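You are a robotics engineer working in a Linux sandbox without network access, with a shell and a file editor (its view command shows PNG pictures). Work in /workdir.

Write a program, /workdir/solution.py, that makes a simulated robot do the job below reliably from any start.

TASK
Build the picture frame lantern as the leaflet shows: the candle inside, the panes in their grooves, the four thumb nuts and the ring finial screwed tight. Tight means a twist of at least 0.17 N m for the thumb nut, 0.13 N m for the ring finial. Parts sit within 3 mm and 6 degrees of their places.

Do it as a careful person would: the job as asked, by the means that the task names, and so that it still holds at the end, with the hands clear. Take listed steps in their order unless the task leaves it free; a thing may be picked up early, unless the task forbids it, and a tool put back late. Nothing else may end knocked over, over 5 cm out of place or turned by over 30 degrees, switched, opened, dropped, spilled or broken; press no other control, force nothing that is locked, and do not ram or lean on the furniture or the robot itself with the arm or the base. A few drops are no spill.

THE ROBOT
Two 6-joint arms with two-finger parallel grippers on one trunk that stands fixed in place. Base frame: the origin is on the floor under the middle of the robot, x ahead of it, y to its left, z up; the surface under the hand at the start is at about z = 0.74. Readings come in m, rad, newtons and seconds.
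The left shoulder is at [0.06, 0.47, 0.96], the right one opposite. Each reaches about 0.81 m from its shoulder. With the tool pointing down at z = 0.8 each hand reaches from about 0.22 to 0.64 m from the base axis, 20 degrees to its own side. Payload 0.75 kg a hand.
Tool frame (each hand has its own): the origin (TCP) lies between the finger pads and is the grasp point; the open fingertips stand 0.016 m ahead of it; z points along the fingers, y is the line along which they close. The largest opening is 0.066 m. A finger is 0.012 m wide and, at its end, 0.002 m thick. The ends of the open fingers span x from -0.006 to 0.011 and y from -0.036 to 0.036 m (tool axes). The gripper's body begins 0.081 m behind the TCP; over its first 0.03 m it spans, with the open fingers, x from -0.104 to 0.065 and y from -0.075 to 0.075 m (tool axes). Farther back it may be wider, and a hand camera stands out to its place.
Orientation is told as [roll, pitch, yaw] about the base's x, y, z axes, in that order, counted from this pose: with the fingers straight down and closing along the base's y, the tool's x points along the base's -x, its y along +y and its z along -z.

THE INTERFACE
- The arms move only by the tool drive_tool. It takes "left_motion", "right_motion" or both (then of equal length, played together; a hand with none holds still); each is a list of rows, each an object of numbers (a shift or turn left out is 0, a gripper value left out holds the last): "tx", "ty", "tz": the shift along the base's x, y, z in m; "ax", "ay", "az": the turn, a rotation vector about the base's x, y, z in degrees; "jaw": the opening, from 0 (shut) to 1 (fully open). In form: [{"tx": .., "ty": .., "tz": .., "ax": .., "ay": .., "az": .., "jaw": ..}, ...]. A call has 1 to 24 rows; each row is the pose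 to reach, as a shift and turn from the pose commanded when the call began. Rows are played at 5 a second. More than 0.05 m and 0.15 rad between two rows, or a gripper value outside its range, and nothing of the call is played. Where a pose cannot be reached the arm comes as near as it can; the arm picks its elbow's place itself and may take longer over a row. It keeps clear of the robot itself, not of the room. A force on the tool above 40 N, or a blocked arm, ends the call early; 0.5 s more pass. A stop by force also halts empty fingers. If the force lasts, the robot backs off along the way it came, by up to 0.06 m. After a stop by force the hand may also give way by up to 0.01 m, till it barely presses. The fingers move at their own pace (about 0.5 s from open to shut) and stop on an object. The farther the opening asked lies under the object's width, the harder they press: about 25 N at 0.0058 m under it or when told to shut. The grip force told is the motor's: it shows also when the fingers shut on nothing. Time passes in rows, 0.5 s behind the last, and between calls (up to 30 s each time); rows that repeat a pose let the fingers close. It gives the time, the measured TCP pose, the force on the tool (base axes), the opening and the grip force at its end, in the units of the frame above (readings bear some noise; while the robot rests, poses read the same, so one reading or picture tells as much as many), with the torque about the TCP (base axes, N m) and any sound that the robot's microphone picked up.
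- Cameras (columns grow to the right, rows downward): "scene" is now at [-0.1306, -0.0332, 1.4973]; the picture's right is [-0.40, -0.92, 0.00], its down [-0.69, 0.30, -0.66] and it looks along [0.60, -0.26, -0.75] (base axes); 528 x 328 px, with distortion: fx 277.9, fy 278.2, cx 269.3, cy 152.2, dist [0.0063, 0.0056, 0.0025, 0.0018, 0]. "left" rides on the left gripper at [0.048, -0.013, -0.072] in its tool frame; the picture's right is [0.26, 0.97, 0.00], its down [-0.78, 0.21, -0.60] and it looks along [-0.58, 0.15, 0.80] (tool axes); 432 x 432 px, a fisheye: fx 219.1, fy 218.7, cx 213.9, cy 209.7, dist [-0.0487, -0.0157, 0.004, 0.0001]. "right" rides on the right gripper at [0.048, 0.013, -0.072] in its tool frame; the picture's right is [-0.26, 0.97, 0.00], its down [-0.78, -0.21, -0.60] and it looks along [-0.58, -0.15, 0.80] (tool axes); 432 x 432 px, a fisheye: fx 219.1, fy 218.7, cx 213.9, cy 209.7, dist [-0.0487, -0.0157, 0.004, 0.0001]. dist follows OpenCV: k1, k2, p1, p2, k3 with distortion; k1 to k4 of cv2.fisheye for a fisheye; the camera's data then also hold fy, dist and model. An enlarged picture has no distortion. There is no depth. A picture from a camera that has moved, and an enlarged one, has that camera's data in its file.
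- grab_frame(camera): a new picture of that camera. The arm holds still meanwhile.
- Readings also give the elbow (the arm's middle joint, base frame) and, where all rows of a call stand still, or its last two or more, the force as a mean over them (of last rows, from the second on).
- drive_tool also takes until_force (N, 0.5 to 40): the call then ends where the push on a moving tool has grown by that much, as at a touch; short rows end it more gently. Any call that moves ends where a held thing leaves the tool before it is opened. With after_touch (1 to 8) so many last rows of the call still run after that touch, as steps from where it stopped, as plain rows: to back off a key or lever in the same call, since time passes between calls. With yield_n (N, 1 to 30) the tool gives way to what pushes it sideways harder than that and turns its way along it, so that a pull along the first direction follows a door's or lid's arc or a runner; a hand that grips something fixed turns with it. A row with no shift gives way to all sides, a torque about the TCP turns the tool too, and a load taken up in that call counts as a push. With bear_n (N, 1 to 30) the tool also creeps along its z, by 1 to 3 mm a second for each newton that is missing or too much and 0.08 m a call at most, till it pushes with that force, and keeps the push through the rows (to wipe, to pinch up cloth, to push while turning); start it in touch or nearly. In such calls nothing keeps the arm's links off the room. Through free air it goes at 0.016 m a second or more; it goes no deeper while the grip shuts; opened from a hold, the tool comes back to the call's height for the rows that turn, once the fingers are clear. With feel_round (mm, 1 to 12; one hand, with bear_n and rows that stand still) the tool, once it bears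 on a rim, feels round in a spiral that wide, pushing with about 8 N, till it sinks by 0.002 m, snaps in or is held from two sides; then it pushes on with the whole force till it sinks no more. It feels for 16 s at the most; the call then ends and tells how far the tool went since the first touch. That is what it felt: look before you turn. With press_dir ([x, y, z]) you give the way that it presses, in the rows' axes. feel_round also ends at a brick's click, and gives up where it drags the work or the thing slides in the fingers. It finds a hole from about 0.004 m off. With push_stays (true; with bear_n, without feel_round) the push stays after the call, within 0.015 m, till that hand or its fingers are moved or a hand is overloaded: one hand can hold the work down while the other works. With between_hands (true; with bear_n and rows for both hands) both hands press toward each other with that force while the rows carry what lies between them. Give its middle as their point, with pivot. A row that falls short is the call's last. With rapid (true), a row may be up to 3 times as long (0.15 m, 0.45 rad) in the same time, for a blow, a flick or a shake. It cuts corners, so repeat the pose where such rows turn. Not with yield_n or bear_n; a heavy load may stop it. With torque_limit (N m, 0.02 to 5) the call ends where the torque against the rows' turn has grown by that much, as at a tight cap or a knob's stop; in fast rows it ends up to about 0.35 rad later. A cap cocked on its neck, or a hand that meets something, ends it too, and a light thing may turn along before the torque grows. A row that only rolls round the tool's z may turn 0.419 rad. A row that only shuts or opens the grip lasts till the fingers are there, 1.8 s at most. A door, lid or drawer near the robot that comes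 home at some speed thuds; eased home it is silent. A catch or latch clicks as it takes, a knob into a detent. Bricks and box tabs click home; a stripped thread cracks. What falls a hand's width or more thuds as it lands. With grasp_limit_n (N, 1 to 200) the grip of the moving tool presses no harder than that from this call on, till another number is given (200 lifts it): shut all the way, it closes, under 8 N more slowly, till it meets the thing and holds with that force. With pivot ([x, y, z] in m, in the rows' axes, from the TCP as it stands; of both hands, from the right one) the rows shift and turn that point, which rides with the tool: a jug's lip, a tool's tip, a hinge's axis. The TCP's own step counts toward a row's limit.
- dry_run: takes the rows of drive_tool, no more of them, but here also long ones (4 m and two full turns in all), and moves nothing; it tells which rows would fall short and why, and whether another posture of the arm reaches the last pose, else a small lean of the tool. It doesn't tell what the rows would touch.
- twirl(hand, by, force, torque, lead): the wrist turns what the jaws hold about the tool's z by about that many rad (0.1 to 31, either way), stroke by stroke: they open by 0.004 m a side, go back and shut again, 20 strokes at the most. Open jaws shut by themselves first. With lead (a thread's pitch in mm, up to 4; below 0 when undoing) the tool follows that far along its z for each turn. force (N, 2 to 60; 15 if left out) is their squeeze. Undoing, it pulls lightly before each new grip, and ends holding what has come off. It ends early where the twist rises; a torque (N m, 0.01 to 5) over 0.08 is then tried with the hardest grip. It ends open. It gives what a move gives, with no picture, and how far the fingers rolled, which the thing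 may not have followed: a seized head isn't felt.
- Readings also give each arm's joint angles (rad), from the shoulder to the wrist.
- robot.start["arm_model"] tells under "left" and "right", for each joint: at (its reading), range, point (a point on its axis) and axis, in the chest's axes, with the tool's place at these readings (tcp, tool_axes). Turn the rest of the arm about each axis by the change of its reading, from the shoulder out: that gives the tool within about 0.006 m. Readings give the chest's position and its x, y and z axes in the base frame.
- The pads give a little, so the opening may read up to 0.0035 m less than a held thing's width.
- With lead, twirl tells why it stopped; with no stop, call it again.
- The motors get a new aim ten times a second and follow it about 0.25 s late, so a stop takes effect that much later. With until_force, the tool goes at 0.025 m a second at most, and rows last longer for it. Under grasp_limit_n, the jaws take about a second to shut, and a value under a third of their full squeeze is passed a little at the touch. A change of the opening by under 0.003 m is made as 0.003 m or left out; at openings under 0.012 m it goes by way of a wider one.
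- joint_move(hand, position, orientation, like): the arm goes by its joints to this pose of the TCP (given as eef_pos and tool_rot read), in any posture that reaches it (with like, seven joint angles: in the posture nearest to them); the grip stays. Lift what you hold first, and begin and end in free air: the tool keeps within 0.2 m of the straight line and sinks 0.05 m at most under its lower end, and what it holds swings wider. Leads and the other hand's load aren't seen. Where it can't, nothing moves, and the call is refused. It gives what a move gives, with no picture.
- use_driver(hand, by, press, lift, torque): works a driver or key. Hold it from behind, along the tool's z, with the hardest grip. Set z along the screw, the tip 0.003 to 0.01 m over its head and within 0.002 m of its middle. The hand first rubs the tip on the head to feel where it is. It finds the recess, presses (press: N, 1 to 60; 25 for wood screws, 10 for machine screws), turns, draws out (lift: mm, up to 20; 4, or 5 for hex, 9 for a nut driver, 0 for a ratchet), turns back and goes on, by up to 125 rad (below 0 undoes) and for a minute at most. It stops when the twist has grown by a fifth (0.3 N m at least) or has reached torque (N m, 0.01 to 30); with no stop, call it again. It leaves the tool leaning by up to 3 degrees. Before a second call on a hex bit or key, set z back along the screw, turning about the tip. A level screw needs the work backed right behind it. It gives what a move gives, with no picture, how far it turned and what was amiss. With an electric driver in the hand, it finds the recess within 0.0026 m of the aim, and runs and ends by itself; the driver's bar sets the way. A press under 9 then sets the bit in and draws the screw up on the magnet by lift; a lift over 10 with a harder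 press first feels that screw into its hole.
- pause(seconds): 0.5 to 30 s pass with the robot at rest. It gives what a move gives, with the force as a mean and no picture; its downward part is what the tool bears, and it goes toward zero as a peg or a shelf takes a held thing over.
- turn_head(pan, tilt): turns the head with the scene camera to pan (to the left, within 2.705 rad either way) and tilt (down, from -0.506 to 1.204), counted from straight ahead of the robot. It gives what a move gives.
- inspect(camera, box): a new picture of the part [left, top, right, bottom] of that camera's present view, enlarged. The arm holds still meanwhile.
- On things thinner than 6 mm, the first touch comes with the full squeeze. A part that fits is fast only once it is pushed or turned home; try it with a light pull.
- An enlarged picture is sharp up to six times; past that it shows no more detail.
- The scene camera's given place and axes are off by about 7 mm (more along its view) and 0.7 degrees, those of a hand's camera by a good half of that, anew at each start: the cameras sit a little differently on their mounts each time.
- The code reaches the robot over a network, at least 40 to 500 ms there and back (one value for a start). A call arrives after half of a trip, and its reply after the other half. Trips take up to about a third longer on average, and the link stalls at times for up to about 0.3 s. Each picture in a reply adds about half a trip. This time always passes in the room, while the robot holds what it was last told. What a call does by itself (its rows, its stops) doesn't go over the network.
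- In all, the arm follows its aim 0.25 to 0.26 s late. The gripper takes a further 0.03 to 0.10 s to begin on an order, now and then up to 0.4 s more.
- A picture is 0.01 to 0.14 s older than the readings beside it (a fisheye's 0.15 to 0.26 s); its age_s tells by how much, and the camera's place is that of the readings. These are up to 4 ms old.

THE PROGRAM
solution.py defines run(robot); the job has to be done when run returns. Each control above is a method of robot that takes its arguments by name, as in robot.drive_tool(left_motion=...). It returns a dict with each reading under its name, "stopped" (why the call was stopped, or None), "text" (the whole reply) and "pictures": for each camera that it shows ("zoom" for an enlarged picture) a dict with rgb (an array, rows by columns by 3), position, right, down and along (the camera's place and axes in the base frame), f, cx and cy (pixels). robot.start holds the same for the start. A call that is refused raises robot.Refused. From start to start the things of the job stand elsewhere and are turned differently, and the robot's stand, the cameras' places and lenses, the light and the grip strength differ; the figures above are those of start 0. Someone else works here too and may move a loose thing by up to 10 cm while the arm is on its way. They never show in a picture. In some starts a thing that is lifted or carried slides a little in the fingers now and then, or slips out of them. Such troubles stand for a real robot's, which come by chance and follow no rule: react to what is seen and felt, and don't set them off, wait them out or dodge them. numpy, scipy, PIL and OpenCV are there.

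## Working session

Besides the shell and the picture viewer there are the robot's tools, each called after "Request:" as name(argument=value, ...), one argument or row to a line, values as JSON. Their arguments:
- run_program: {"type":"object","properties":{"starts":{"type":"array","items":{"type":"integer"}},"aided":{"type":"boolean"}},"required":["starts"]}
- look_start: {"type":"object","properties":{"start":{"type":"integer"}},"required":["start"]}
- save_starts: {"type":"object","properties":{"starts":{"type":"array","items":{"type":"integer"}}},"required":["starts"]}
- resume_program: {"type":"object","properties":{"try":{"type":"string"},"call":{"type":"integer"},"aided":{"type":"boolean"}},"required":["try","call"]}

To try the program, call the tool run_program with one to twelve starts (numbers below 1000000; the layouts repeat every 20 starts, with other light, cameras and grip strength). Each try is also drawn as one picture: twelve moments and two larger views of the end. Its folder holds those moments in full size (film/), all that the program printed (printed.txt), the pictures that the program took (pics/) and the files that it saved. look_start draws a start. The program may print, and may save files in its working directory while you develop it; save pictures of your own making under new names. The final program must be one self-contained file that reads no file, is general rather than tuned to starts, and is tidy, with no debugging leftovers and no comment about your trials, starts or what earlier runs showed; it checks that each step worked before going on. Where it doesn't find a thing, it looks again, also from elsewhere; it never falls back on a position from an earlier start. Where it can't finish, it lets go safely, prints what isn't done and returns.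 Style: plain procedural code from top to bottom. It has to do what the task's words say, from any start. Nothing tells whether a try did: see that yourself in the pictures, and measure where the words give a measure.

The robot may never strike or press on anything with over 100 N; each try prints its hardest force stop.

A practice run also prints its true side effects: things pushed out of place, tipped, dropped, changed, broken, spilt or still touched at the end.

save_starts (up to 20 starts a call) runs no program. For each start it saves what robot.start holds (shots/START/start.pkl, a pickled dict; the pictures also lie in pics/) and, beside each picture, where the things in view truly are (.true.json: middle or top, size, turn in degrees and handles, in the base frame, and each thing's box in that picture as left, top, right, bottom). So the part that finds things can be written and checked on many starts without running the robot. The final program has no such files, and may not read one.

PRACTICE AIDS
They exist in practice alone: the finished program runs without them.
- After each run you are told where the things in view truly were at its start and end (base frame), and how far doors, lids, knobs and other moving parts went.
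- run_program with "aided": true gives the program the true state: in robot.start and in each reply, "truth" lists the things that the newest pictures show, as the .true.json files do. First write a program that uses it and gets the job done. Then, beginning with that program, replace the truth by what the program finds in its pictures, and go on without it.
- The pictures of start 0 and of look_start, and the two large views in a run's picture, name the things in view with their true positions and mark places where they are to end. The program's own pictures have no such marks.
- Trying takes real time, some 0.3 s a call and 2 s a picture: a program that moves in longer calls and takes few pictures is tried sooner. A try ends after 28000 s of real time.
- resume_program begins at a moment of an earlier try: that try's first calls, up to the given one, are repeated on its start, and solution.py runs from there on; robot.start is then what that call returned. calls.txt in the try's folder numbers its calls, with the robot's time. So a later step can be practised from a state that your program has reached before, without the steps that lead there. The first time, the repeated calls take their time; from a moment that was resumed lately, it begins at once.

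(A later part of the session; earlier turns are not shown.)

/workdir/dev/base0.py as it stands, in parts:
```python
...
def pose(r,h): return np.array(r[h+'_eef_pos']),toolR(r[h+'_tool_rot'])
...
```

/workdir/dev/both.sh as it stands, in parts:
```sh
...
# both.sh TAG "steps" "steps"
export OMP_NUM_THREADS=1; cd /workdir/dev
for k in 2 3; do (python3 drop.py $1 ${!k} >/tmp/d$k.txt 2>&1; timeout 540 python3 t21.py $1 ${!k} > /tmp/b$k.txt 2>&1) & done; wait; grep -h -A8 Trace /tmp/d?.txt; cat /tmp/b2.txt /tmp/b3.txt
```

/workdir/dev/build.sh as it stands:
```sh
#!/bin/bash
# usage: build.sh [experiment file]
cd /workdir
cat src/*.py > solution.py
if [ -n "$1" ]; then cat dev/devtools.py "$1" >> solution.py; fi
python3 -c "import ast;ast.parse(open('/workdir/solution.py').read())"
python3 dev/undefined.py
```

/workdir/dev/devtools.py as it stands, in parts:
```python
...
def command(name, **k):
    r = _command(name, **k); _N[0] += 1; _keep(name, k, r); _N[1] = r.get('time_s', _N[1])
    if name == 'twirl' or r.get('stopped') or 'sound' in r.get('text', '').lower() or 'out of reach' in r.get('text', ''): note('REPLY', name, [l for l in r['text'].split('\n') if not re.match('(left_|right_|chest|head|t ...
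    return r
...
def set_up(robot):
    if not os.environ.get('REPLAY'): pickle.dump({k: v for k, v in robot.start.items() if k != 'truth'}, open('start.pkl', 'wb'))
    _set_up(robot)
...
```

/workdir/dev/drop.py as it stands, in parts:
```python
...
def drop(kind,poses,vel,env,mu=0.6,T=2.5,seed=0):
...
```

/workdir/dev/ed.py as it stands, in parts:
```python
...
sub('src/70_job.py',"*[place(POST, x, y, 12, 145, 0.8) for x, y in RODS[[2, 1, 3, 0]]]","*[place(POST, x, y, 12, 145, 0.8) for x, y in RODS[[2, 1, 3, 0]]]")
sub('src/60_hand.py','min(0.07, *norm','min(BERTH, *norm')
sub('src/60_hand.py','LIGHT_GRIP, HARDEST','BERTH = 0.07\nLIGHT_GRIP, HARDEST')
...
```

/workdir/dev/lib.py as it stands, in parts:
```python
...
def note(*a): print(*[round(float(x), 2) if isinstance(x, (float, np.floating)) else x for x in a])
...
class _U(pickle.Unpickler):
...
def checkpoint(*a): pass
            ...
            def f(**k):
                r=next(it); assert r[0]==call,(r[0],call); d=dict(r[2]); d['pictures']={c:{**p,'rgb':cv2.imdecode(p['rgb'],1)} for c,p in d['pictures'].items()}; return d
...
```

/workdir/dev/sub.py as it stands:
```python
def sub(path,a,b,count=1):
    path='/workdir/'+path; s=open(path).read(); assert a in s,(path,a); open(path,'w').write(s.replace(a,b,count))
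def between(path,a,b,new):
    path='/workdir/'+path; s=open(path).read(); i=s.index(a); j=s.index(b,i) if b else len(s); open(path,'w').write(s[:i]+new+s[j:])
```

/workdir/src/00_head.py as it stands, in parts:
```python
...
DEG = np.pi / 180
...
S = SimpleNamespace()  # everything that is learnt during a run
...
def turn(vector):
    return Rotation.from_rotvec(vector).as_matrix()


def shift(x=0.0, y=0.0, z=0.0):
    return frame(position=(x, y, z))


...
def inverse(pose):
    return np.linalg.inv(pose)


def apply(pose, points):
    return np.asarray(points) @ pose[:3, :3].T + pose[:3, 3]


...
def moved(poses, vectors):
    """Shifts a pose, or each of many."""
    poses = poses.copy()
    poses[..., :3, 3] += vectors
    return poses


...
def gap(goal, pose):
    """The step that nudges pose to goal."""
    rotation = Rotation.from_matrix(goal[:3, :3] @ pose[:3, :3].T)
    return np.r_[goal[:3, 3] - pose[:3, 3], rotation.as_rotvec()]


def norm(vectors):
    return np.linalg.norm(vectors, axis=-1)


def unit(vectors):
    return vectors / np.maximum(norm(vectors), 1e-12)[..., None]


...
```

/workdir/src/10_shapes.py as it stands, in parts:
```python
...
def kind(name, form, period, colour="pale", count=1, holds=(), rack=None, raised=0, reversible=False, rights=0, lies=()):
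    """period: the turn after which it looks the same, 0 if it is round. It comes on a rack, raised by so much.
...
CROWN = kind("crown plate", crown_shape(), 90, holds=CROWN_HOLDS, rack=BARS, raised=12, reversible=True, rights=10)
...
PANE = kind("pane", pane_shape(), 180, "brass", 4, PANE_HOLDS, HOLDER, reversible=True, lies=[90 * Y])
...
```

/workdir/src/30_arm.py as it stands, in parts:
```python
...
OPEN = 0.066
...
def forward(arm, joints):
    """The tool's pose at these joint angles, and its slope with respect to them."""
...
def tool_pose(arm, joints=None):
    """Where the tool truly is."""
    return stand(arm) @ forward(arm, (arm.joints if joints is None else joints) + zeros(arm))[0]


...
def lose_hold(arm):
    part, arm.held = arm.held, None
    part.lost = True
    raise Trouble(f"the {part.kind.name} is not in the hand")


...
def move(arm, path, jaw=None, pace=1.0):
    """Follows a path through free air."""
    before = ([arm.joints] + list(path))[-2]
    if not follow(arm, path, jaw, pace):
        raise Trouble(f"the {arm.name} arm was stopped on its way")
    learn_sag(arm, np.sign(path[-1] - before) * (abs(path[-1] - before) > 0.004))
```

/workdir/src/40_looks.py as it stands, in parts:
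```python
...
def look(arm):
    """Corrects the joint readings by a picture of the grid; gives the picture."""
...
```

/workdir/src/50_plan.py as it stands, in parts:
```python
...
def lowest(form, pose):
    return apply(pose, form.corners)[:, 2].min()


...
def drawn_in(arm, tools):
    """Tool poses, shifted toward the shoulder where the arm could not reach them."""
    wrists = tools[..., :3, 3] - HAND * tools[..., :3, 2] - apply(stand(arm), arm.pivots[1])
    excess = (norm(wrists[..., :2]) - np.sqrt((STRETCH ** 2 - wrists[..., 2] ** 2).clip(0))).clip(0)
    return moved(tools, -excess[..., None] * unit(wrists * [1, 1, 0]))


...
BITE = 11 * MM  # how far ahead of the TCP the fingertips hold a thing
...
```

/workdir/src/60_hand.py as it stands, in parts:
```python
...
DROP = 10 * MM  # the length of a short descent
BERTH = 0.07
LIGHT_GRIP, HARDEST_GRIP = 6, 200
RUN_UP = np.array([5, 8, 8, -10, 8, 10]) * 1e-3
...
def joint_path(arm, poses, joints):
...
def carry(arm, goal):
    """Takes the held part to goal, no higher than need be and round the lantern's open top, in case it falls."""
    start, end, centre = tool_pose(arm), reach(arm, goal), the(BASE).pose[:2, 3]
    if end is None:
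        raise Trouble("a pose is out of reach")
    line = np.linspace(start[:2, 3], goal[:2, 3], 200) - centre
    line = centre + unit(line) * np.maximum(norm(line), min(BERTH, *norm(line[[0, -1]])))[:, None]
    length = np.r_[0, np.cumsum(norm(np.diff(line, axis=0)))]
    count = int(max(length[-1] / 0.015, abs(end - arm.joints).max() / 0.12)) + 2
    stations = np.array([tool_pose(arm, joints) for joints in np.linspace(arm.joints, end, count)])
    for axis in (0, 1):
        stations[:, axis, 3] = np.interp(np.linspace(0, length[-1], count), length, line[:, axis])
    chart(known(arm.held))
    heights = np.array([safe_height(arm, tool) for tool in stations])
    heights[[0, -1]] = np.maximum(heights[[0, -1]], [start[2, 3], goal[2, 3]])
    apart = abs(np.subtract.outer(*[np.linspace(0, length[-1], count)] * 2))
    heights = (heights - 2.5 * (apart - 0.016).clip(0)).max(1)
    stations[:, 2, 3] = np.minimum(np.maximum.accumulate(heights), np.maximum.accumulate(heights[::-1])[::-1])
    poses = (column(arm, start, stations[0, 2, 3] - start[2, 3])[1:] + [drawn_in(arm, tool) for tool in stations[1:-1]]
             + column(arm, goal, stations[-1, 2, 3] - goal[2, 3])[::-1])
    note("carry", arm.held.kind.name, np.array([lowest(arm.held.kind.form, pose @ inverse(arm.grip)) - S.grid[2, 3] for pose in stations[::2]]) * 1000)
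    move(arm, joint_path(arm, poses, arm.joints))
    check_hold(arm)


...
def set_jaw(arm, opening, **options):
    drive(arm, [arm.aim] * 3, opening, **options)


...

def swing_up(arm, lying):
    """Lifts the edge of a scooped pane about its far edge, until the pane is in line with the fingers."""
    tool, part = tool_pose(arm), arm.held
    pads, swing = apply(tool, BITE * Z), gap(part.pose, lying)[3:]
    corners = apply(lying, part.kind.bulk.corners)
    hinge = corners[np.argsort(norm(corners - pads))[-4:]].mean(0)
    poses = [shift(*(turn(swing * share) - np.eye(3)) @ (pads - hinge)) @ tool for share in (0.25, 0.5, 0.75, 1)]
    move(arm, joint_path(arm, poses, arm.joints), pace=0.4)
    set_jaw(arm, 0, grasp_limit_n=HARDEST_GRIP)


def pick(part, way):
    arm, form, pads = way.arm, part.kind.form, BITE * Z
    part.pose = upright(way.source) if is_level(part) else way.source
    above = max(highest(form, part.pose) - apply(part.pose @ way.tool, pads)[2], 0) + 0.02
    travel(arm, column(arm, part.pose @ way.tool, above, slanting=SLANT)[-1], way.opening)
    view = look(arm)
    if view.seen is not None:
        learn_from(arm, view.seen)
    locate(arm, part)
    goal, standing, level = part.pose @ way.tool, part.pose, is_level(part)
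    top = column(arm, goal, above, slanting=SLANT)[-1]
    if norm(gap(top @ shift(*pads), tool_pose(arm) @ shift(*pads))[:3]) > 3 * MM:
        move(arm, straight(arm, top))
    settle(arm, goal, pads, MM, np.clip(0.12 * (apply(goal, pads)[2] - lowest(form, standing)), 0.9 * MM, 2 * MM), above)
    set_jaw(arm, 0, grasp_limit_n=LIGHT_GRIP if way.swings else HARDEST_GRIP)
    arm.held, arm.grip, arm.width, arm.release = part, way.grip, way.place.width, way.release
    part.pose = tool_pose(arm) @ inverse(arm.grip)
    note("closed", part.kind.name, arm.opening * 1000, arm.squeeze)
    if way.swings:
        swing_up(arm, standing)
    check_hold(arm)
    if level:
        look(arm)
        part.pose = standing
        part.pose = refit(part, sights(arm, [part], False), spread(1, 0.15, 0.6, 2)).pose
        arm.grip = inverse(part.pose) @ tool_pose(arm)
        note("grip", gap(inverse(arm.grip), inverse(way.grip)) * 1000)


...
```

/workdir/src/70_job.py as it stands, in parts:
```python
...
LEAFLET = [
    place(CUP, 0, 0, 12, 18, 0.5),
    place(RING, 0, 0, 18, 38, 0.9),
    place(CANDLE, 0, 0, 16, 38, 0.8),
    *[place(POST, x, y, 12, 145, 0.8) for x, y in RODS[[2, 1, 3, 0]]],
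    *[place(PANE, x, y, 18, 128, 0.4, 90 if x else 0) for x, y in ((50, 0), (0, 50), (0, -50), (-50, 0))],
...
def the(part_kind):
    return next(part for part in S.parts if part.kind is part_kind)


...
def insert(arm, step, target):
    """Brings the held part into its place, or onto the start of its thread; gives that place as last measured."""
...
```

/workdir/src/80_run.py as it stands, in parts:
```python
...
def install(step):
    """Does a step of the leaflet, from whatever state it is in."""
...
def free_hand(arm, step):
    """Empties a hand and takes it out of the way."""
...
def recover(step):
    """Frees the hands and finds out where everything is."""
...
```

```bash
cd /workdir; for r in runs/03[4-8]*; do n=$(grep -c "TROUBLE" $r/log.txt 2>/dev/null); echo "== $r $(tail -n 3 $r/printed.txt | head -c 150 | tr '\n' '|')"; grep -h "TROUBLE" $r/log.txt 2>/dev/null | head -4 | cut -c1-110; done; cat dev/t20.py dev/dv.py
```

```text
== runs/034_start21 Trying again: the base is not where it was|Trying again: the pane sits askew in the hand|
[247 414s] TROUBLE the base is not where it was
[449 703s] TROUBLE the pane sits askew in the hand
== runs/034_start22 Trying again: the pane is not where it was|Trying again: the pane is not where it was|Stopped, as the pane could not be put in its place. Not done: pa
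[350 730s] TROUBLE the pane sits askew in the hand
[380 787s] TROUBLE the pane is not where it was
[408 838s] TROUBLE the pane is not where it was
[436 891s] TROUBLE the pane is not where it was
== runs/034_start24 Trying again: the ring finial cannot be reached|Trying again: the ring finial cannot be reached|Stopped, as the ring finial could not be put in its pl
[112 269s] TROUBLE the candle cup is not where it was
[969 1780s] TROUBLE the ring finial cannot be reached
[1006 1857s] TROUBLE the ring finial cannot be reached
[1043 1933s] TROUBLE the ring finial cannot be reached
== runs/034_start25 Trying again: the thumb nut is not in the hand|
[569 981s] TROUBLE the thumb nut is not in the hand
== runs/034_start26 Trying again: the pane is not where it was|Trying again: the pane is not where it was|Stopped, as the pane could not be put in its place. Not done: pa
[360 738s] TROUBLE the pane sits askew in the hand
[390 795s] TROUBLE the pane is not where it was
[418 844s] TROUBLE the pane is not where it was
[448 901s] TROUBLE the pane is not where it was
== runs/034_start27 Trying again: the pane is not where it was|Trying again: the pane is not where it was|Stopped, as the pane could not be put in its place. Not done: pa
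[369 666s] TROUBLE the pane sits askew in the hand
[399 714s] TROUBLE the pane is not where it was
[427 757s] TROUBLE the pane is not where it was
[455 799s] TROUBLE the pane is not where it was
== runs/036_start24 
== runs/037_start40 
[75 182s] TROUBLE the pane is not in the hand
[112 228s] TROUBLE the post is not in the hand
[159 281s] TROUBLE the candle is not in the hand
[202 344s] TROUBLE the ring finial is not in the hand
== runs/037_start41 
[77 184s] TROUBLE the pane is not in the hand
[112 229s] TROUBLE the post is not in the hand
[154 285s] TROUBLE the beaded ring is not in the hand
[196 351s] TROUBLE the hood is not in the hand
== runs/037_start42 
[73 187s] TROUBLE the post is not in the hand
[107 236s] TROUBLE the ring finial is not in the hand
[144 290s] TROUBLE the pane is not in the hand
[189 343s] TROUBLE the candle is not in the hand
== runs/037_start43 
[74 186s] TROUBLE the pane is not in the hand
[118 238s] TROUBLE the crown plate is not in the hand
[153 280s] TROUBLE the thumb nut cannot be reached
[189 350s] TROUBLE the pane is not in the hand
== runs/037_start44 
[67 189s] TROUBLE the roof is not where it was
[113 265s] TROUBLE the candle cup is not in the hand
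[154 338s] TROUBLE the thumb nut is not in the hand
[189 391s] TROUBLE the pane is not in the hand
== runs/037_start45 
[71 194s] TROUBLE the ring finial is not in the hand
[109 254s] TROUBLE the post is not in the hand
[156 313s] TROUBLE the candle is not in the hand
[193 368s] TROUBLE the pane is not in the hand
== runs/037_start46 
[75 210s] TROUBLE the roof is not in the hand
[112 277s] TROUBLE the pane is not in the hand
[154 335s] TROUBLE the candle cup is not where it was
[192 403s] TROUBLE the thumb nut is not in the hand
== runs/037_start47 
[70 173s] TROUBLE the pane is not in the hand
[120 232s] TROUBLE the crown plate is not in the hand
[158 272s] TROUBLE the thumb nut cannot be reached
[196 336s] TROUBLE the pane is not in the hand
== runs/037_start48 
[93 189s] TROUBLE the pane is not in the hand
[128 236s] TROUBLE the thumb nut is not in the hand
[164 285s] TROUBLE the pane is not in the hand
[196 311s] TROUBLE the crown plate cannot be reached
== runs/037_start49 
[72 193s] TROUBLE the hood is not in the hand
[110 258s] TROUBLE the post is not in the hand
[148 316s] TROUBLE the beaded ring is not in the hand
[184 375s] TROUBLE the pane is not in the hand
== runs/037_start50 
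[73 193s] TROUBLE the hood is not in the hand
[111 254s] TROUBLE the pane is not in the hand
[146 308s] TROUBLE the beaded ring is not in the hand
[185 375s] TROUBLE the post is not in the hand
== runs/037_start51 
[75 183s] TROUBLE the thumb nut is not in the hand
[113 235s] TROUBLE the pane is not in the hand
[162 292s] TROUBLE the candle cup is not in the hand
[204 355s] TROUBLE the roof is not in the hand
== runs/038_start52 Trying again: the post is not in the hand|The lantern is built.|
[287 491s] TROUBLE the post is not in the hand
== runs/038_start53 Trying again: the post cannot be reached|Trying again: the post cannot be reached|Stopped, as the post could not be put in its place. Not done: post, 
[219 368s] TROUBLE the post is not in the hand
[270 428s] TROUBLE the post cannot be reached
[321 490s] TROUBLE the post cannot be reached
[372 552s] TROUBLE the post cannot be reached
== runs/038_start54 Trying again: there is no room for the beaded ring|Stopped, as the beaded ring could not be put in its place. Not done: beaded ring, candle, post, pos
[93 196s] TROUBLE the candle cup is not where it was
[276 464s] TROUBLE the beaded ring does not go in
[290 469s] TROUBLE there is no room for the beaded ring
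[304 476s] TROUBLE there is no room for the beaded ring
== runs/038_start55 Trying again: the thumb nut is not in the hand|Trying again: the roof is not in the hand|The lantern is built.|
[689 1112s] TROUBLE the thumb nut is not in the hand
[748 1207s] TROUBLE the thumb nut is not in the hand
[804 1298s] TROUBLE the thumb nut is not in the hand
[1050 1714s] TROUBLE the roof is not in the hand
== runs/038_start56 The lantern is built.|
== runs/038_start57 Trying again: the thumb nut is not in the hand|Trying again: the thumb nut is not in the hand|The lantern is built.|
[509 762s] TROUBLE the thumb nut is not in the hand
[859 1330s] TROUBLE the thumb nut is not in the hand
from lib import *
import lib
def overview(run='038_start56'):
    """a made-up scene picture of the known parts"""
    size=np.array(S.scene.rgb.shape[1::-1]); z=3
    v=SimpleNamespace(**{**vars(S.scene),'focal':S.scene.focal*z,'centre':S.scene.centre*z}); v.rgb=np.full((*(size*z)[::-1],3),200,np.float32)
    cv2.fillConvexPoly(v.rgb,project(v,S.mat).astype(np.int32),(90,140,190))
    for p in known(): v.rgb[silhouette(v,p.kind.form,p.pose)]=150
    v.plain=v.rgb; v.slopes=1; return v
lib.withdraw=lambda a:0; lib.panorama=overview
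def fpick(part,way): way.arm.held=part; way.arm.grip=way.grip
def fleave(arm,target,holder):
    part=arm.held; form=part.kind.form; part.pose=target; arm.held=None
    if tilt(target)<45*DEG: part.pose=resting(form,np.r_[apply(target,form.middle)[:2],S.grid[2,3]],spin(heading(target)))
lib.pick=fpick; lib.leave=fleave
if __name__=='__main__':
    print(len(skin(FINGER)),len(skin(PALM)),[(k.name,len(skin(k.bulk))) for k in KINDS])
    restore('/workdir/runs/038_start56/cp_0135_step1.pkl')
    cup=the(CUP); cup.built=False; cup.pose=shift(0.342,0.11,S.grid[2,3])
    for arm in S.arms:
        for _ in range(20):
            j=np.random.uniform([-1,0,0.6,-2.5,0.3,-2.7],[1,1,2,2.5,2,2.7]); e=postures(arm,tool_pose(arm,j)[None])[0][0]-j
            if abs(e).max()>0.05: print(arm.name,j,e)
    for step in LEAFLET:
        t=time.time(); step.support=the(step.on)
        part=min((p for p in S.parts if p.kind is step.kind and not p.built),key=lambda p:norm(p.pose[:3,3]-the(BASE).pose[:3,3]))
        part.pose=upright(part.pose)
        try: target=fetch(part,step)
        except Trouble as e: print(e); target=step.support.pose@step.pose
        part.pose=target; part.built=True; S.builder.held=None; print('   ',round(time.time()-t,1),'s')
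from drop import *
def topview(parts,items,box=(0.2,0.66,-0.58,0.28),k=900,title=''):
    im=np.full((int((box[1]-box[0])*k),int((box[3]-box[2])*k),3),255,np.uint8)
    px=lambda p:np.c_[(box[3]-p[:,1])*k,(box[1]-p[:,0])*k].astype(np.int32)
    cv2.fillPoly(im,[px(S.mat)],(225,235,250))
    for p in parts:
        for h in p.kind.bulk.hulls: cv2.fillConvexPoly(im,cv2.convexHull(px(apply(p.pose,h))),[int(200-1100*(apply(p.pose,h)[:,2].max()-0.746))]*3)
    for form,pose,col in items:
        cv2.polylines(im,[cv2.convexHull(px(apply(pose,form.corners)))],True,col,1,cv2.LINE_AA)
    cv2.putText(im,title,(5,15),0,0.5,(0,0,0)); return im
def colour(kind,e):
    t=tilt(e)/DEG; low=lowest(kind.form,e)-S.grid[2,3]
    return (0,160,0) if t<3 else (0,0,255) if (abs(t-90)<3 or t>177) and low<0.003 else (255,0,0)
if __name__=='__main__':
    ims=[]
    for i in map(int,sys.argv[2:]):
        step,part,P=state(i); end,u=pickle.load(open(f'/tmp/drops/{sys.argv[1]}_{i}.pkl','rb'))
        ims.append(topview(known(part),[(part.kind.form,e,colour(part.kind,e)) for e in end],title=f'{i} {part.kind.name}',k=700))
    while len(ims)%2: ims.append(ims[0]*0)
    Image.fromarray(np.concatenate([np.concatenate(ims[i:i+2],1) for i in range(0,len(ims),2)])).save('/tmp/dv.png')
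```

```bash
cd /workdir; for r in runs/038_start55 runs/038_start57 runs/038_start52 runs/038_start53 runs/034_start25; do echo "== $r"; grep -B4 -A0 "TROUBLE .* not in the hand" $r/log.txt | cut -c1-200; done
```

```text
== runs/038_start55
[686 1109s] roll 0.08 True -1.7 [ 0.13 -0.24  0.09] [-2.9 -3.5 -0.5] 19.3 32.4
[687 1110s] roll 0.08 True -1.62 [ 0.06 -0.12  0.11] [-3.7 -5.  -0.3] 18.7 32.9
[688 1110s] roll 0.08 True -1.54 [0.06 0.16 0.  ] [-1.4 -3.  -1.5] 0.0 12.0
[689 1112s] REPLY drive_tool ["right joints allow a turn about the tool's z of: [4.538, -1.396]", 'stopped in row 1 (right hand): the held thing left the tool; the commanded pose is now the measured o
[689 1112s] TROUBLE the thumb nut is not in the hand
--
[745 1204s] roll 0.08 True -1.7 [-0.03  0.03  0.08] [ 2.5 -1.1 -0.2] 19.4 33.0
[746 1205s] roll 0.08 True -1.61 [ 0.04 -0.03  0.06] [ 1.8 -2.1  0.4] 18.9 32.8
[747 1206s] roll 0.08 True -1.54 [0.   0.02 0.04] [ 4.   1.  -0.4] 18.1 32.5
[748 1207s] REPLY drive_tool ["right joints allow a turn about the tool's z of: [4.538, -1.571]", 'stopped in row 1 (right hand): the held thing left the tool; the commanded pose is now the measured o
[748 1207s] TROUBLE the thumb nut is not in the hand
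--
[801 1295s] roll 0.08 True -1.87 [-0.08 -0.11  0.19] [4.  1.3 2.6] 20.5 33.3
[802 1296s] roll 0.08 True -1.78 [-0.08 -0.02  0.08] [ 3.6 -0.8  0.6] 18.3 33.0
[803 1296s] roll 0.08 True -1.7 [ 0.07 -0.02  0.14] [ 3.8 -1.   1. ] 17.4 32.9
[804 1298s] REPLY drive_tool ["right joints allow a turn about the tool's z of: [4.538, -1.396]", 'stopped in row 1 (right hand): the held thing left the tool; the commanded pose is now the measured o
[804 1298s] TROUBLE the thumb nut is not in the hand
--
[1047 1706s] fit roof [0.76 0.5 ] [ 0.55  0.19  0.2   1.68 -2.63 -2.21]
[1048 1710s] settle 0 [-0.29 -1.84 -3.26 -7.41  3.95  1.88] [ 0.66 -2.16  3.51  1.61 -1.27 -2.48]
[1049 1712s] settle 1 [ 0.38 -0.76 -1.14 -4.55 -4.81 -1.97] [ 1.25 -0.79  4.21 -3.57 -1.3   1.14]
[1050 1714s] closed roof 0.0 25.9
[1050 1714s] TROUBLE the roof is not in the hand
== runs/038_start57
[508 759s] fit thumb nut [0.84] [-0.03  0.28 -0.01 -1.67 -2.97  0.  ]
[508 759s] grip [ 0.52  0.04 -0.22 -1.1  -4.14 -1.84]
[508 759s] carry thumb nut [ 63.15  70.83 114.13 163.03 170.72 170.72 170.72 170.71 170.72 170.72 170.72 170.72 170.72 170.73 170.72]
[509 762s] REPLY drive_tool ["right joints allow a turn about the tool's z of: [2.443, -3.491]", 'stopped in row 5 (right hand): the held thing left the tool; the commanded pose is now the measured on
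[509 762s] TROUBLE the thumb nut is not in the hand
--
[856 1327s] roll 0.08 True -1.46 [ 0.09 -0.13  0.14] [-2.7 -1.6  0.5] 15.8 32.5
[857 1328s] roll 0.08 True -1.38 [ 0.06 -0.09  0.1 ] [-2.2 -3.3  5.7] 13.1 32.3
[858 1329s] roll 0.08 True -1.31 [ 0.04 -0.04  0.12] [-4.2 -4.5  5.6] 12.0 31.9
[859 1330s] REPLY drive_tool ["right joints allow a turn about the tool's z of: [4.189, -1.745]", 'stopped in row 1 (right hand): the held thing left the tool; the commanded pose is now the measured o
[859 1330s] TROUBLE the thumb nut is not in the hand
== runs/038_start52
[286 486s] fit post [0.66] [  0.45  -0.1   -0.02 -16.9   -4.37  11.01]
[286 486s] grip [-0.85 -0.51  0.39 11.06 -3.32 -3.87]
[286 486s] carry post [ 42.19  42.19  42.19  42.2   63.41 136.66 169.91 169.92 169.93 169.89 169.92]
[287 491s] REPLY drive_tool ["right joints allow a turn about the tool's z of: [2.269, -3.665]", 'heard: thud', 'stopped in row 13 (right hand): the held thing left the tool; the commanded pose is now
[287 491s] TROUBLE the post is not in the hand
== runs/038_start53
[218 364s] fit post [0.64] [  0.12  -0.21  -0.09 -13.49  -4.06   5.47]
[218 364s] grip [-0.36 -0.99  0.69 16.01 -2.54 -4.28]
[218 364s] carry post [ 42.21 101.02 169.95 169.93 169.92 169.94 169.96 169.97 169.91 170.  ]
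[219 368s] REPLY drive_tool ["right joints allow a turn about the tool's z of: [2.269, -3.665]", 'heard: thud', 'stopped in row 8 (right hand): the held thing left the tool; the commanded pose is now 
[219 368s] TROUBLE the post is not in the hand
== runs/034_start25
[565 969s] HEIGHT [   3.24   -3.76    0.86    0.51    0.43 -684.04]
[566 972s] settle 0 [ 0.04  1.34  0.86  2.07 -0.93  2.45] [ 1.73  3.61 -9.92 -1.09  5.81  2.75]
[567 974s] settle 1 [ 0.06 -0.14  0.82  4.2   2.21  0.04] [ 0.51  2.57 -9.61  1.71  5.94  1.28]
[569 981s] REPLY drive_tool ["right joints allow a turn about the tool's z of: [0.873, -5.061]", 'stopped in row 13 (right hand): the held thing left the tool; the commanded pose is now the measured o
[569 981s] TROUBLE the thumb nut is not in the hand
```

```bash
cd /workdir/dev; cat > /tmp/e.py <<'E'
import sys; sys.path.insert(0,'/workdir/dev')
from sub import *
between('src/60_hand.py','def swing_up','def pick','''def swing_up(arm, lying):
    """Lifts a part that was taken askew until it hangs in line with the fingers. A pane turns about its far edge."""
    tool, part = tool_pose(arm), arm.held
    pads, swing = apply(tool, BITE * Z), gap(part.pose, lying)[3:] * (part.kind is PANE)
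    corners = apply(lying, part.kind.bulk.corners)
    hinge = corners[np.argsort(norm(corners - pads))[-4:]].mean(0)
    poses = [shift(*(turn(swing * share) - np.eye(3)) @ (pads - hinge)) @ tool for share in (0.25, 0.5, 0.75, 1)]
    sunk = corners[:, 2].min() - lowest(part.kind.bulk, poses[-1] @ inverse(arm.grip))
    poses = [drawn_in(arm, pose) for pose in poses + [moved(poses[-1], (max(sunk, 0) + 0.01) * Z)]]
    move(arm, joint_path(arm, poses, arm.joints), pace=0.4)
    set_jaw(arm, 0, grasp_limit_n=HARDEST_GRIP)


''')
sub('src/60_hand.py','''    if level:
        look(arm)
        part.pose = standing''','''    if level and not way.swings:
        look(arm)
        part.pose = standing''')
sub('src/60_hand.py','''    line = centre + unit(line) * np.maximum(norm(line), min(BERTH, *norm(line[[0, -1]])))[:, None]''','''    berth = min(BERTH * the(CROWN).built, *norm(line[[0, -1]]))
    line = centre + unit(line) * np.maximum(norm(line), berth)[:, None]''')
sub('src/60_hand.py','BERTH = 0.07\n','BERTH = 0.07  # how far from its middle a part is carried round the closed lantern\n')
E
python3 /tmp/e.py
cat > inject.py <<'E'

_play = play; DROP_AT = [None]
def play(arm, aims, jaw, **options):
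    """development only: opens the hand at some share of a carry into the lantern"""
    import inspect as _i
    names = [f.function for f in _i.stack(0)]
    if arm.held is not None and DROP_AT[0] is not None and 'carry' in names and 'leave' not in names:
        k, DROP_AT[0], start, rows = int(DROP_AT[0] * (len(aims) - 2)), None, forward(arm, arm.aim)[0], []
        for n, aim in enumerate((list(aims) + [aims[-1]] * 3)[:min(k + 3, 24)]):
            step = gap(forward(arm, aim)[0], start)
            rows.append(dict(zip(("tx", "ty", "tz", "ax", "ay", "az"), map(float, np.r_[step[:3], step[3:] / DEG]))))
            if n >= min(k, 21): rows[-1]['jaw'] = float(min((arm.width + 0.02) / OPEN, 1))
        command('drive_tool', **{arm.name + '_motion': rows}); arm.aim = arm.joints.copy()
        note('DROPPED', arm.held.kind.name, arm.held.pose[:3, 3] * 1000)
        lose_hold(arm)
    return _play(arm, aims, jaw, **options)
def ticket(name):
    os.makedirs('/tmp/tickets/' + name, exist_ok=True)
    for n in range(999):
        try: os.mkdir(f'/tmp/tickets/{name}/{n}'); return n
        except FileExistsError: pass
def trial(robot, steps, drops, rng, attempts=4):
    for n in steps:
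        step = LEAFLET[n]; DROP_AT[0] = rng.uniform(0.1, 0.9) if n in drops else None; t = time.time()
        for attempt in range(attempts):
            try:
                if attempt: recover(step)
                install(step); note('DONE', n, step.kind.name, attempt, round(time.time() - t)); print(n, step.kind.name, 'done', attempt)
                break
            except (Trouble, robot.Refused) as trouble:
                note('TROUBLE', trouble); checkpoint('trouble')
                if 'cannot be reached' in str(trouble) and attempt > 1: attempt = 99; print(n, step.kind.name, 'unreachable'); break
        else:
            print(n, step.kind.name, 'FAILED'); attempt = 99
        if attempt == 99:
            try:
                for arm in S.arms: free_hand(arm, step)
            except Trouble as e: note('TROUBLE', e); return
            if step.part is not None: S.parts[[p is step.part for p in S.parts].index(True)].kind = SimpleNamespace(**vars(step.kind))
        checkpoint(f'step{n + 1}')
E
cat > d1.py <<'E'
exec(open('/workdir/dev/inject.py').read())
def run(robot):
    n = ticket('d1'); set_up(robot)
    trial(robot, range(11), range(2, 11), np.random.default_rng(n))
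E
cat undefined.py; grep -n "persistent" devtools.py lib.py | head; cat lg.sh
```

```text
import ast,builtins,sys,symtable
src=open('/workdir/solution.py').read(); t=symtable.symtable(src,'s','exec'); top={s.get_name() for s in t.get_symbols() if s.is_assigned() or s.is_imported() or s.is_namespace()}
used=set()
def walk(t):
    for s in t.get_symbols():
        if s.is_global() and s.is_referenced():
            used.add(s.get_name())
            if s.get_name() not in top and not hasattr(builtins,s.get_name()): print('UNDEFINED',s.get_name(),'in',t.get_name())
    for c in t.get_children(): walk(c)
walk(t)
if len(sys.argv)>1: print('unused',sorted(top-used))
devtools.py:27:    def persistent_id(self, o):
devtools.py:31:    def persistent_load(self, n): return [k for k in KINDS+[HOLDER,CROSS,BARS,PEG] if k.name == n][0]
lib.py:37:    def persistent_load(self, n): return [k for k in KINDS+[HOLDER,CROSS,BARS,PEG] if k.name == n][0]
#!/bin/bash
# short view of a run's log
grep -v "\] look\|\] inch\|\] cal\|\] cell\|\] found" /workdir/runs/$1*/log.txt | sed 's/  */ /g' | cut -c1-${2:-150}
```

```bash
cd /workdir; rm -rf /tmp/tickets; bash dev/build.sh dev/d1.py; cd dev; (export OMP_NUM_THREADS=1; nohup sh -c "python3 drop.py F 18 && nice timeout 2400 python3 t21.py F 18" > /tmp/fin.txt 2>&1 &)
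```

```text
UNDEFINED ticket in run
UNDEFINED trial in run
```

Request:
run_program(
  starts=[58,59],
)

```text
start 58: the program ran to its end; ended at 4046 s after 1735 calls; force stops 0; side effects: none; picture: runs/039_start58/film.png
truly, at the start (base frame, m): candle cup middle [0.353, 0.108, 0.759], turned -90.0 degrees; beaded ring middle [0.383, 0.008, 0.761], turned -90.0 degrees; unlit candle middle [0.353, 0.188, 0.776], turned -90.0 degrees; grooved post middle [0.368, -0.297, 0.804], turned -90.0 degrees; framed pane middle [0.488, -0.316, 0.8], turned 0.0 degrees; grooved post middle [0.368, -0.357, 0.804], turned -90.0 degrees; framed pane middle [0.488, -0.371, 0.8], turned 0.0 degrees; grooved post middle [0.368, -0.417, 0.804], turned -90.0 degrees; framed pane middle [0.488, -0.426, 0.8], turned 0.0 degrees; grooved post middle [0.368, -0.477, 0.804], turned -90.0 degrees; framed pane middle [0.488, -0.481, 0.8], turned 0.0 degrees; lantern crown plate middle [0.478, 0.158, 0.762], turned -90.0 degrees; lantern roof middle [0.498, 0.008, 0.781], turned -90.0 degrees; round hood middle [0.288, 0.008, 0.752], turned -90.0 degrees; thumb nut middle [0.283, -0.297, 0.754], turned -90.0 degrees; thumb nut middle [0.283, -0.357, 0.754], turned -90.0 degrees
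truly, at the end (base frame, m): candle cup middle [0.438, -0.161, 0.771], turned -85.0 degrees; beaded ring middle [0.437, -0.163, 0.769], turned -116.0 degrees; unlit candle middle [0.438, -0.161, 0.792], turned -170.0 degrees; grooved post middle [0.491, -0.246, 0.756], turned 90.0 degrees; framed pane middle [0.689, -0.19, 0.741], turned -164.0 degrees; grooved post middle [0.487, -0.212, 0.816], turned 178.0 degrees; framed pane middle [0.806, -0.212, 0.741], turned 88.0 degrees; grooved post middle [0.388, -0.111, 0.816], turned 90.0 degrees; framed pane middle [0.488, -0.161, 0.818], turned -91.0 degrees; grooved post middle [0.387, -0.212, 0.816], turned -179.0 degrees; framed pane middle [0.437, -0.212, 0.818], turned 0.0 degrees; lantern crown plate middle [0.478, 0.158, 0.762], turned -90.0 degrees; lantern roof middle [0.498, 0.008, 0.781], turned -90.0 degrees; round hood middle [0.288, 0.008, 0.752], turned -90.0 degrees; thumb nut middle [0.283, -0.297, 0.754], turned -90.0 degrees; thumb nut middle [0.283, -0.357, 0.754], turned -90.0 degrees
0 candle cup done 0
1 beaded ring done 0
2 candle done 1
3 post unreachable
4 post done 1
5 post done 1
6 post done 1
7 pane done 1
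8 pane FAILED
9 pane done 1
10 pane FAILED

start 59: the program ran to its end; ended at 2122 s after 1227 calls; force stops 0; side effects: none; picture: runs/039_start59/film.png
truly, at the start (base frame, m): candle cup middle [0.353, 0.108, 0.759], turned -90.0 degrees; beaded ring middle [0.383, 0.008, 0.761], turned -90.0 degrees; unlit candle middle [0.353, 0.188, 0.776], turned -90.0 degrees; grooved post middle [0.368, -0.297, 0.804], turned -90.0 degrees; framed pane middle [0.488, -0.316, 0.8], turned 0.0 degrees; grooved post middle [0.368, -0.357, 0.804], turned -90.0 degrees; framed pane middle [0.488, -0.371, 0.8], turned 0.0 degrees; grooved post middle [0.368, -0.417, 0.804], turned -90.0 degrees; framed pane middle [0.488, -0.426, 0.8], turned 0.0 degrees; grooved post middle [0.368, -0.477, 0.804], turned -90.0 degrees; framed pane middle [0.488, -0.481, 0.8], turned 0.0 degrees; lantern crown plate middle [0.478, 0.158, 0.762], turned -90.0 degrees; lantern roof middle [0.498, 0.008, 0.781], turned -90.0 degrees; round hood middle [0.288, 0.008, 0.752], turned -90.0 degrees; thumb nut middle [0.283, -0.297, 0.754], turned -90.0 degrees; thumb nut middle [0.283, -0.357, 0.754], turned -90.0 degrees
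truly, at the end (base frame, m): candle cup middle [0.438, -0.16, 0.771], turned -88.0 degrees; beaded ring middle [0.438, -0.16, 0.769], turned -101.0 degrees; unlit candle middle [0.438, -0.161, 0.792], turned 22.0 degrees; grooved post middle [0.487, -0.111, 0.816], turned 1.0 degrees; framed pane middle [0.487, -0.16, 0.818], turned 90.0 degrees; grooved post middle [0.488, -0.21, 0.816], turned 90.0 degrees; framed pane middle [0.437, -0.111, 0.818], turned -180.0 degrees; grooved post middle [0.387, -0.111, 0.816], turned 180.0 degrees; framed pane middle [0.554, -0.238, 0.747], turned -39.0 degrees; grooved post middle [0.388, -0.211, 0.816], turned -179.0 degrees; framed pane middle [0.387, -0.161, 0.818], turned 90.0 degrees; lantern crown plate middle [0.478, 0.158, 0.762], turned -90.0 degrees; lantern roof middle [0.498, 0.008, 0.781], turned -90.0 degrees; round hood middle [0.288, 0.008, 0.752], turned -90.0 degrees; thumb nut middle [0.283, -0.297, 0.754], turned -90.0 degrees; thumb nut middle [0.283, -0.357, 0.754], turned -90.0 degrees
0 candle cup done 0
1 beaded ring done 0
2 candle done 1
3 post done 1
4 post done 1
5 post done 1
6 post done 1
7 pane done 1
8 pane done 1
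9 pane unreachable
10 pane done 1
```

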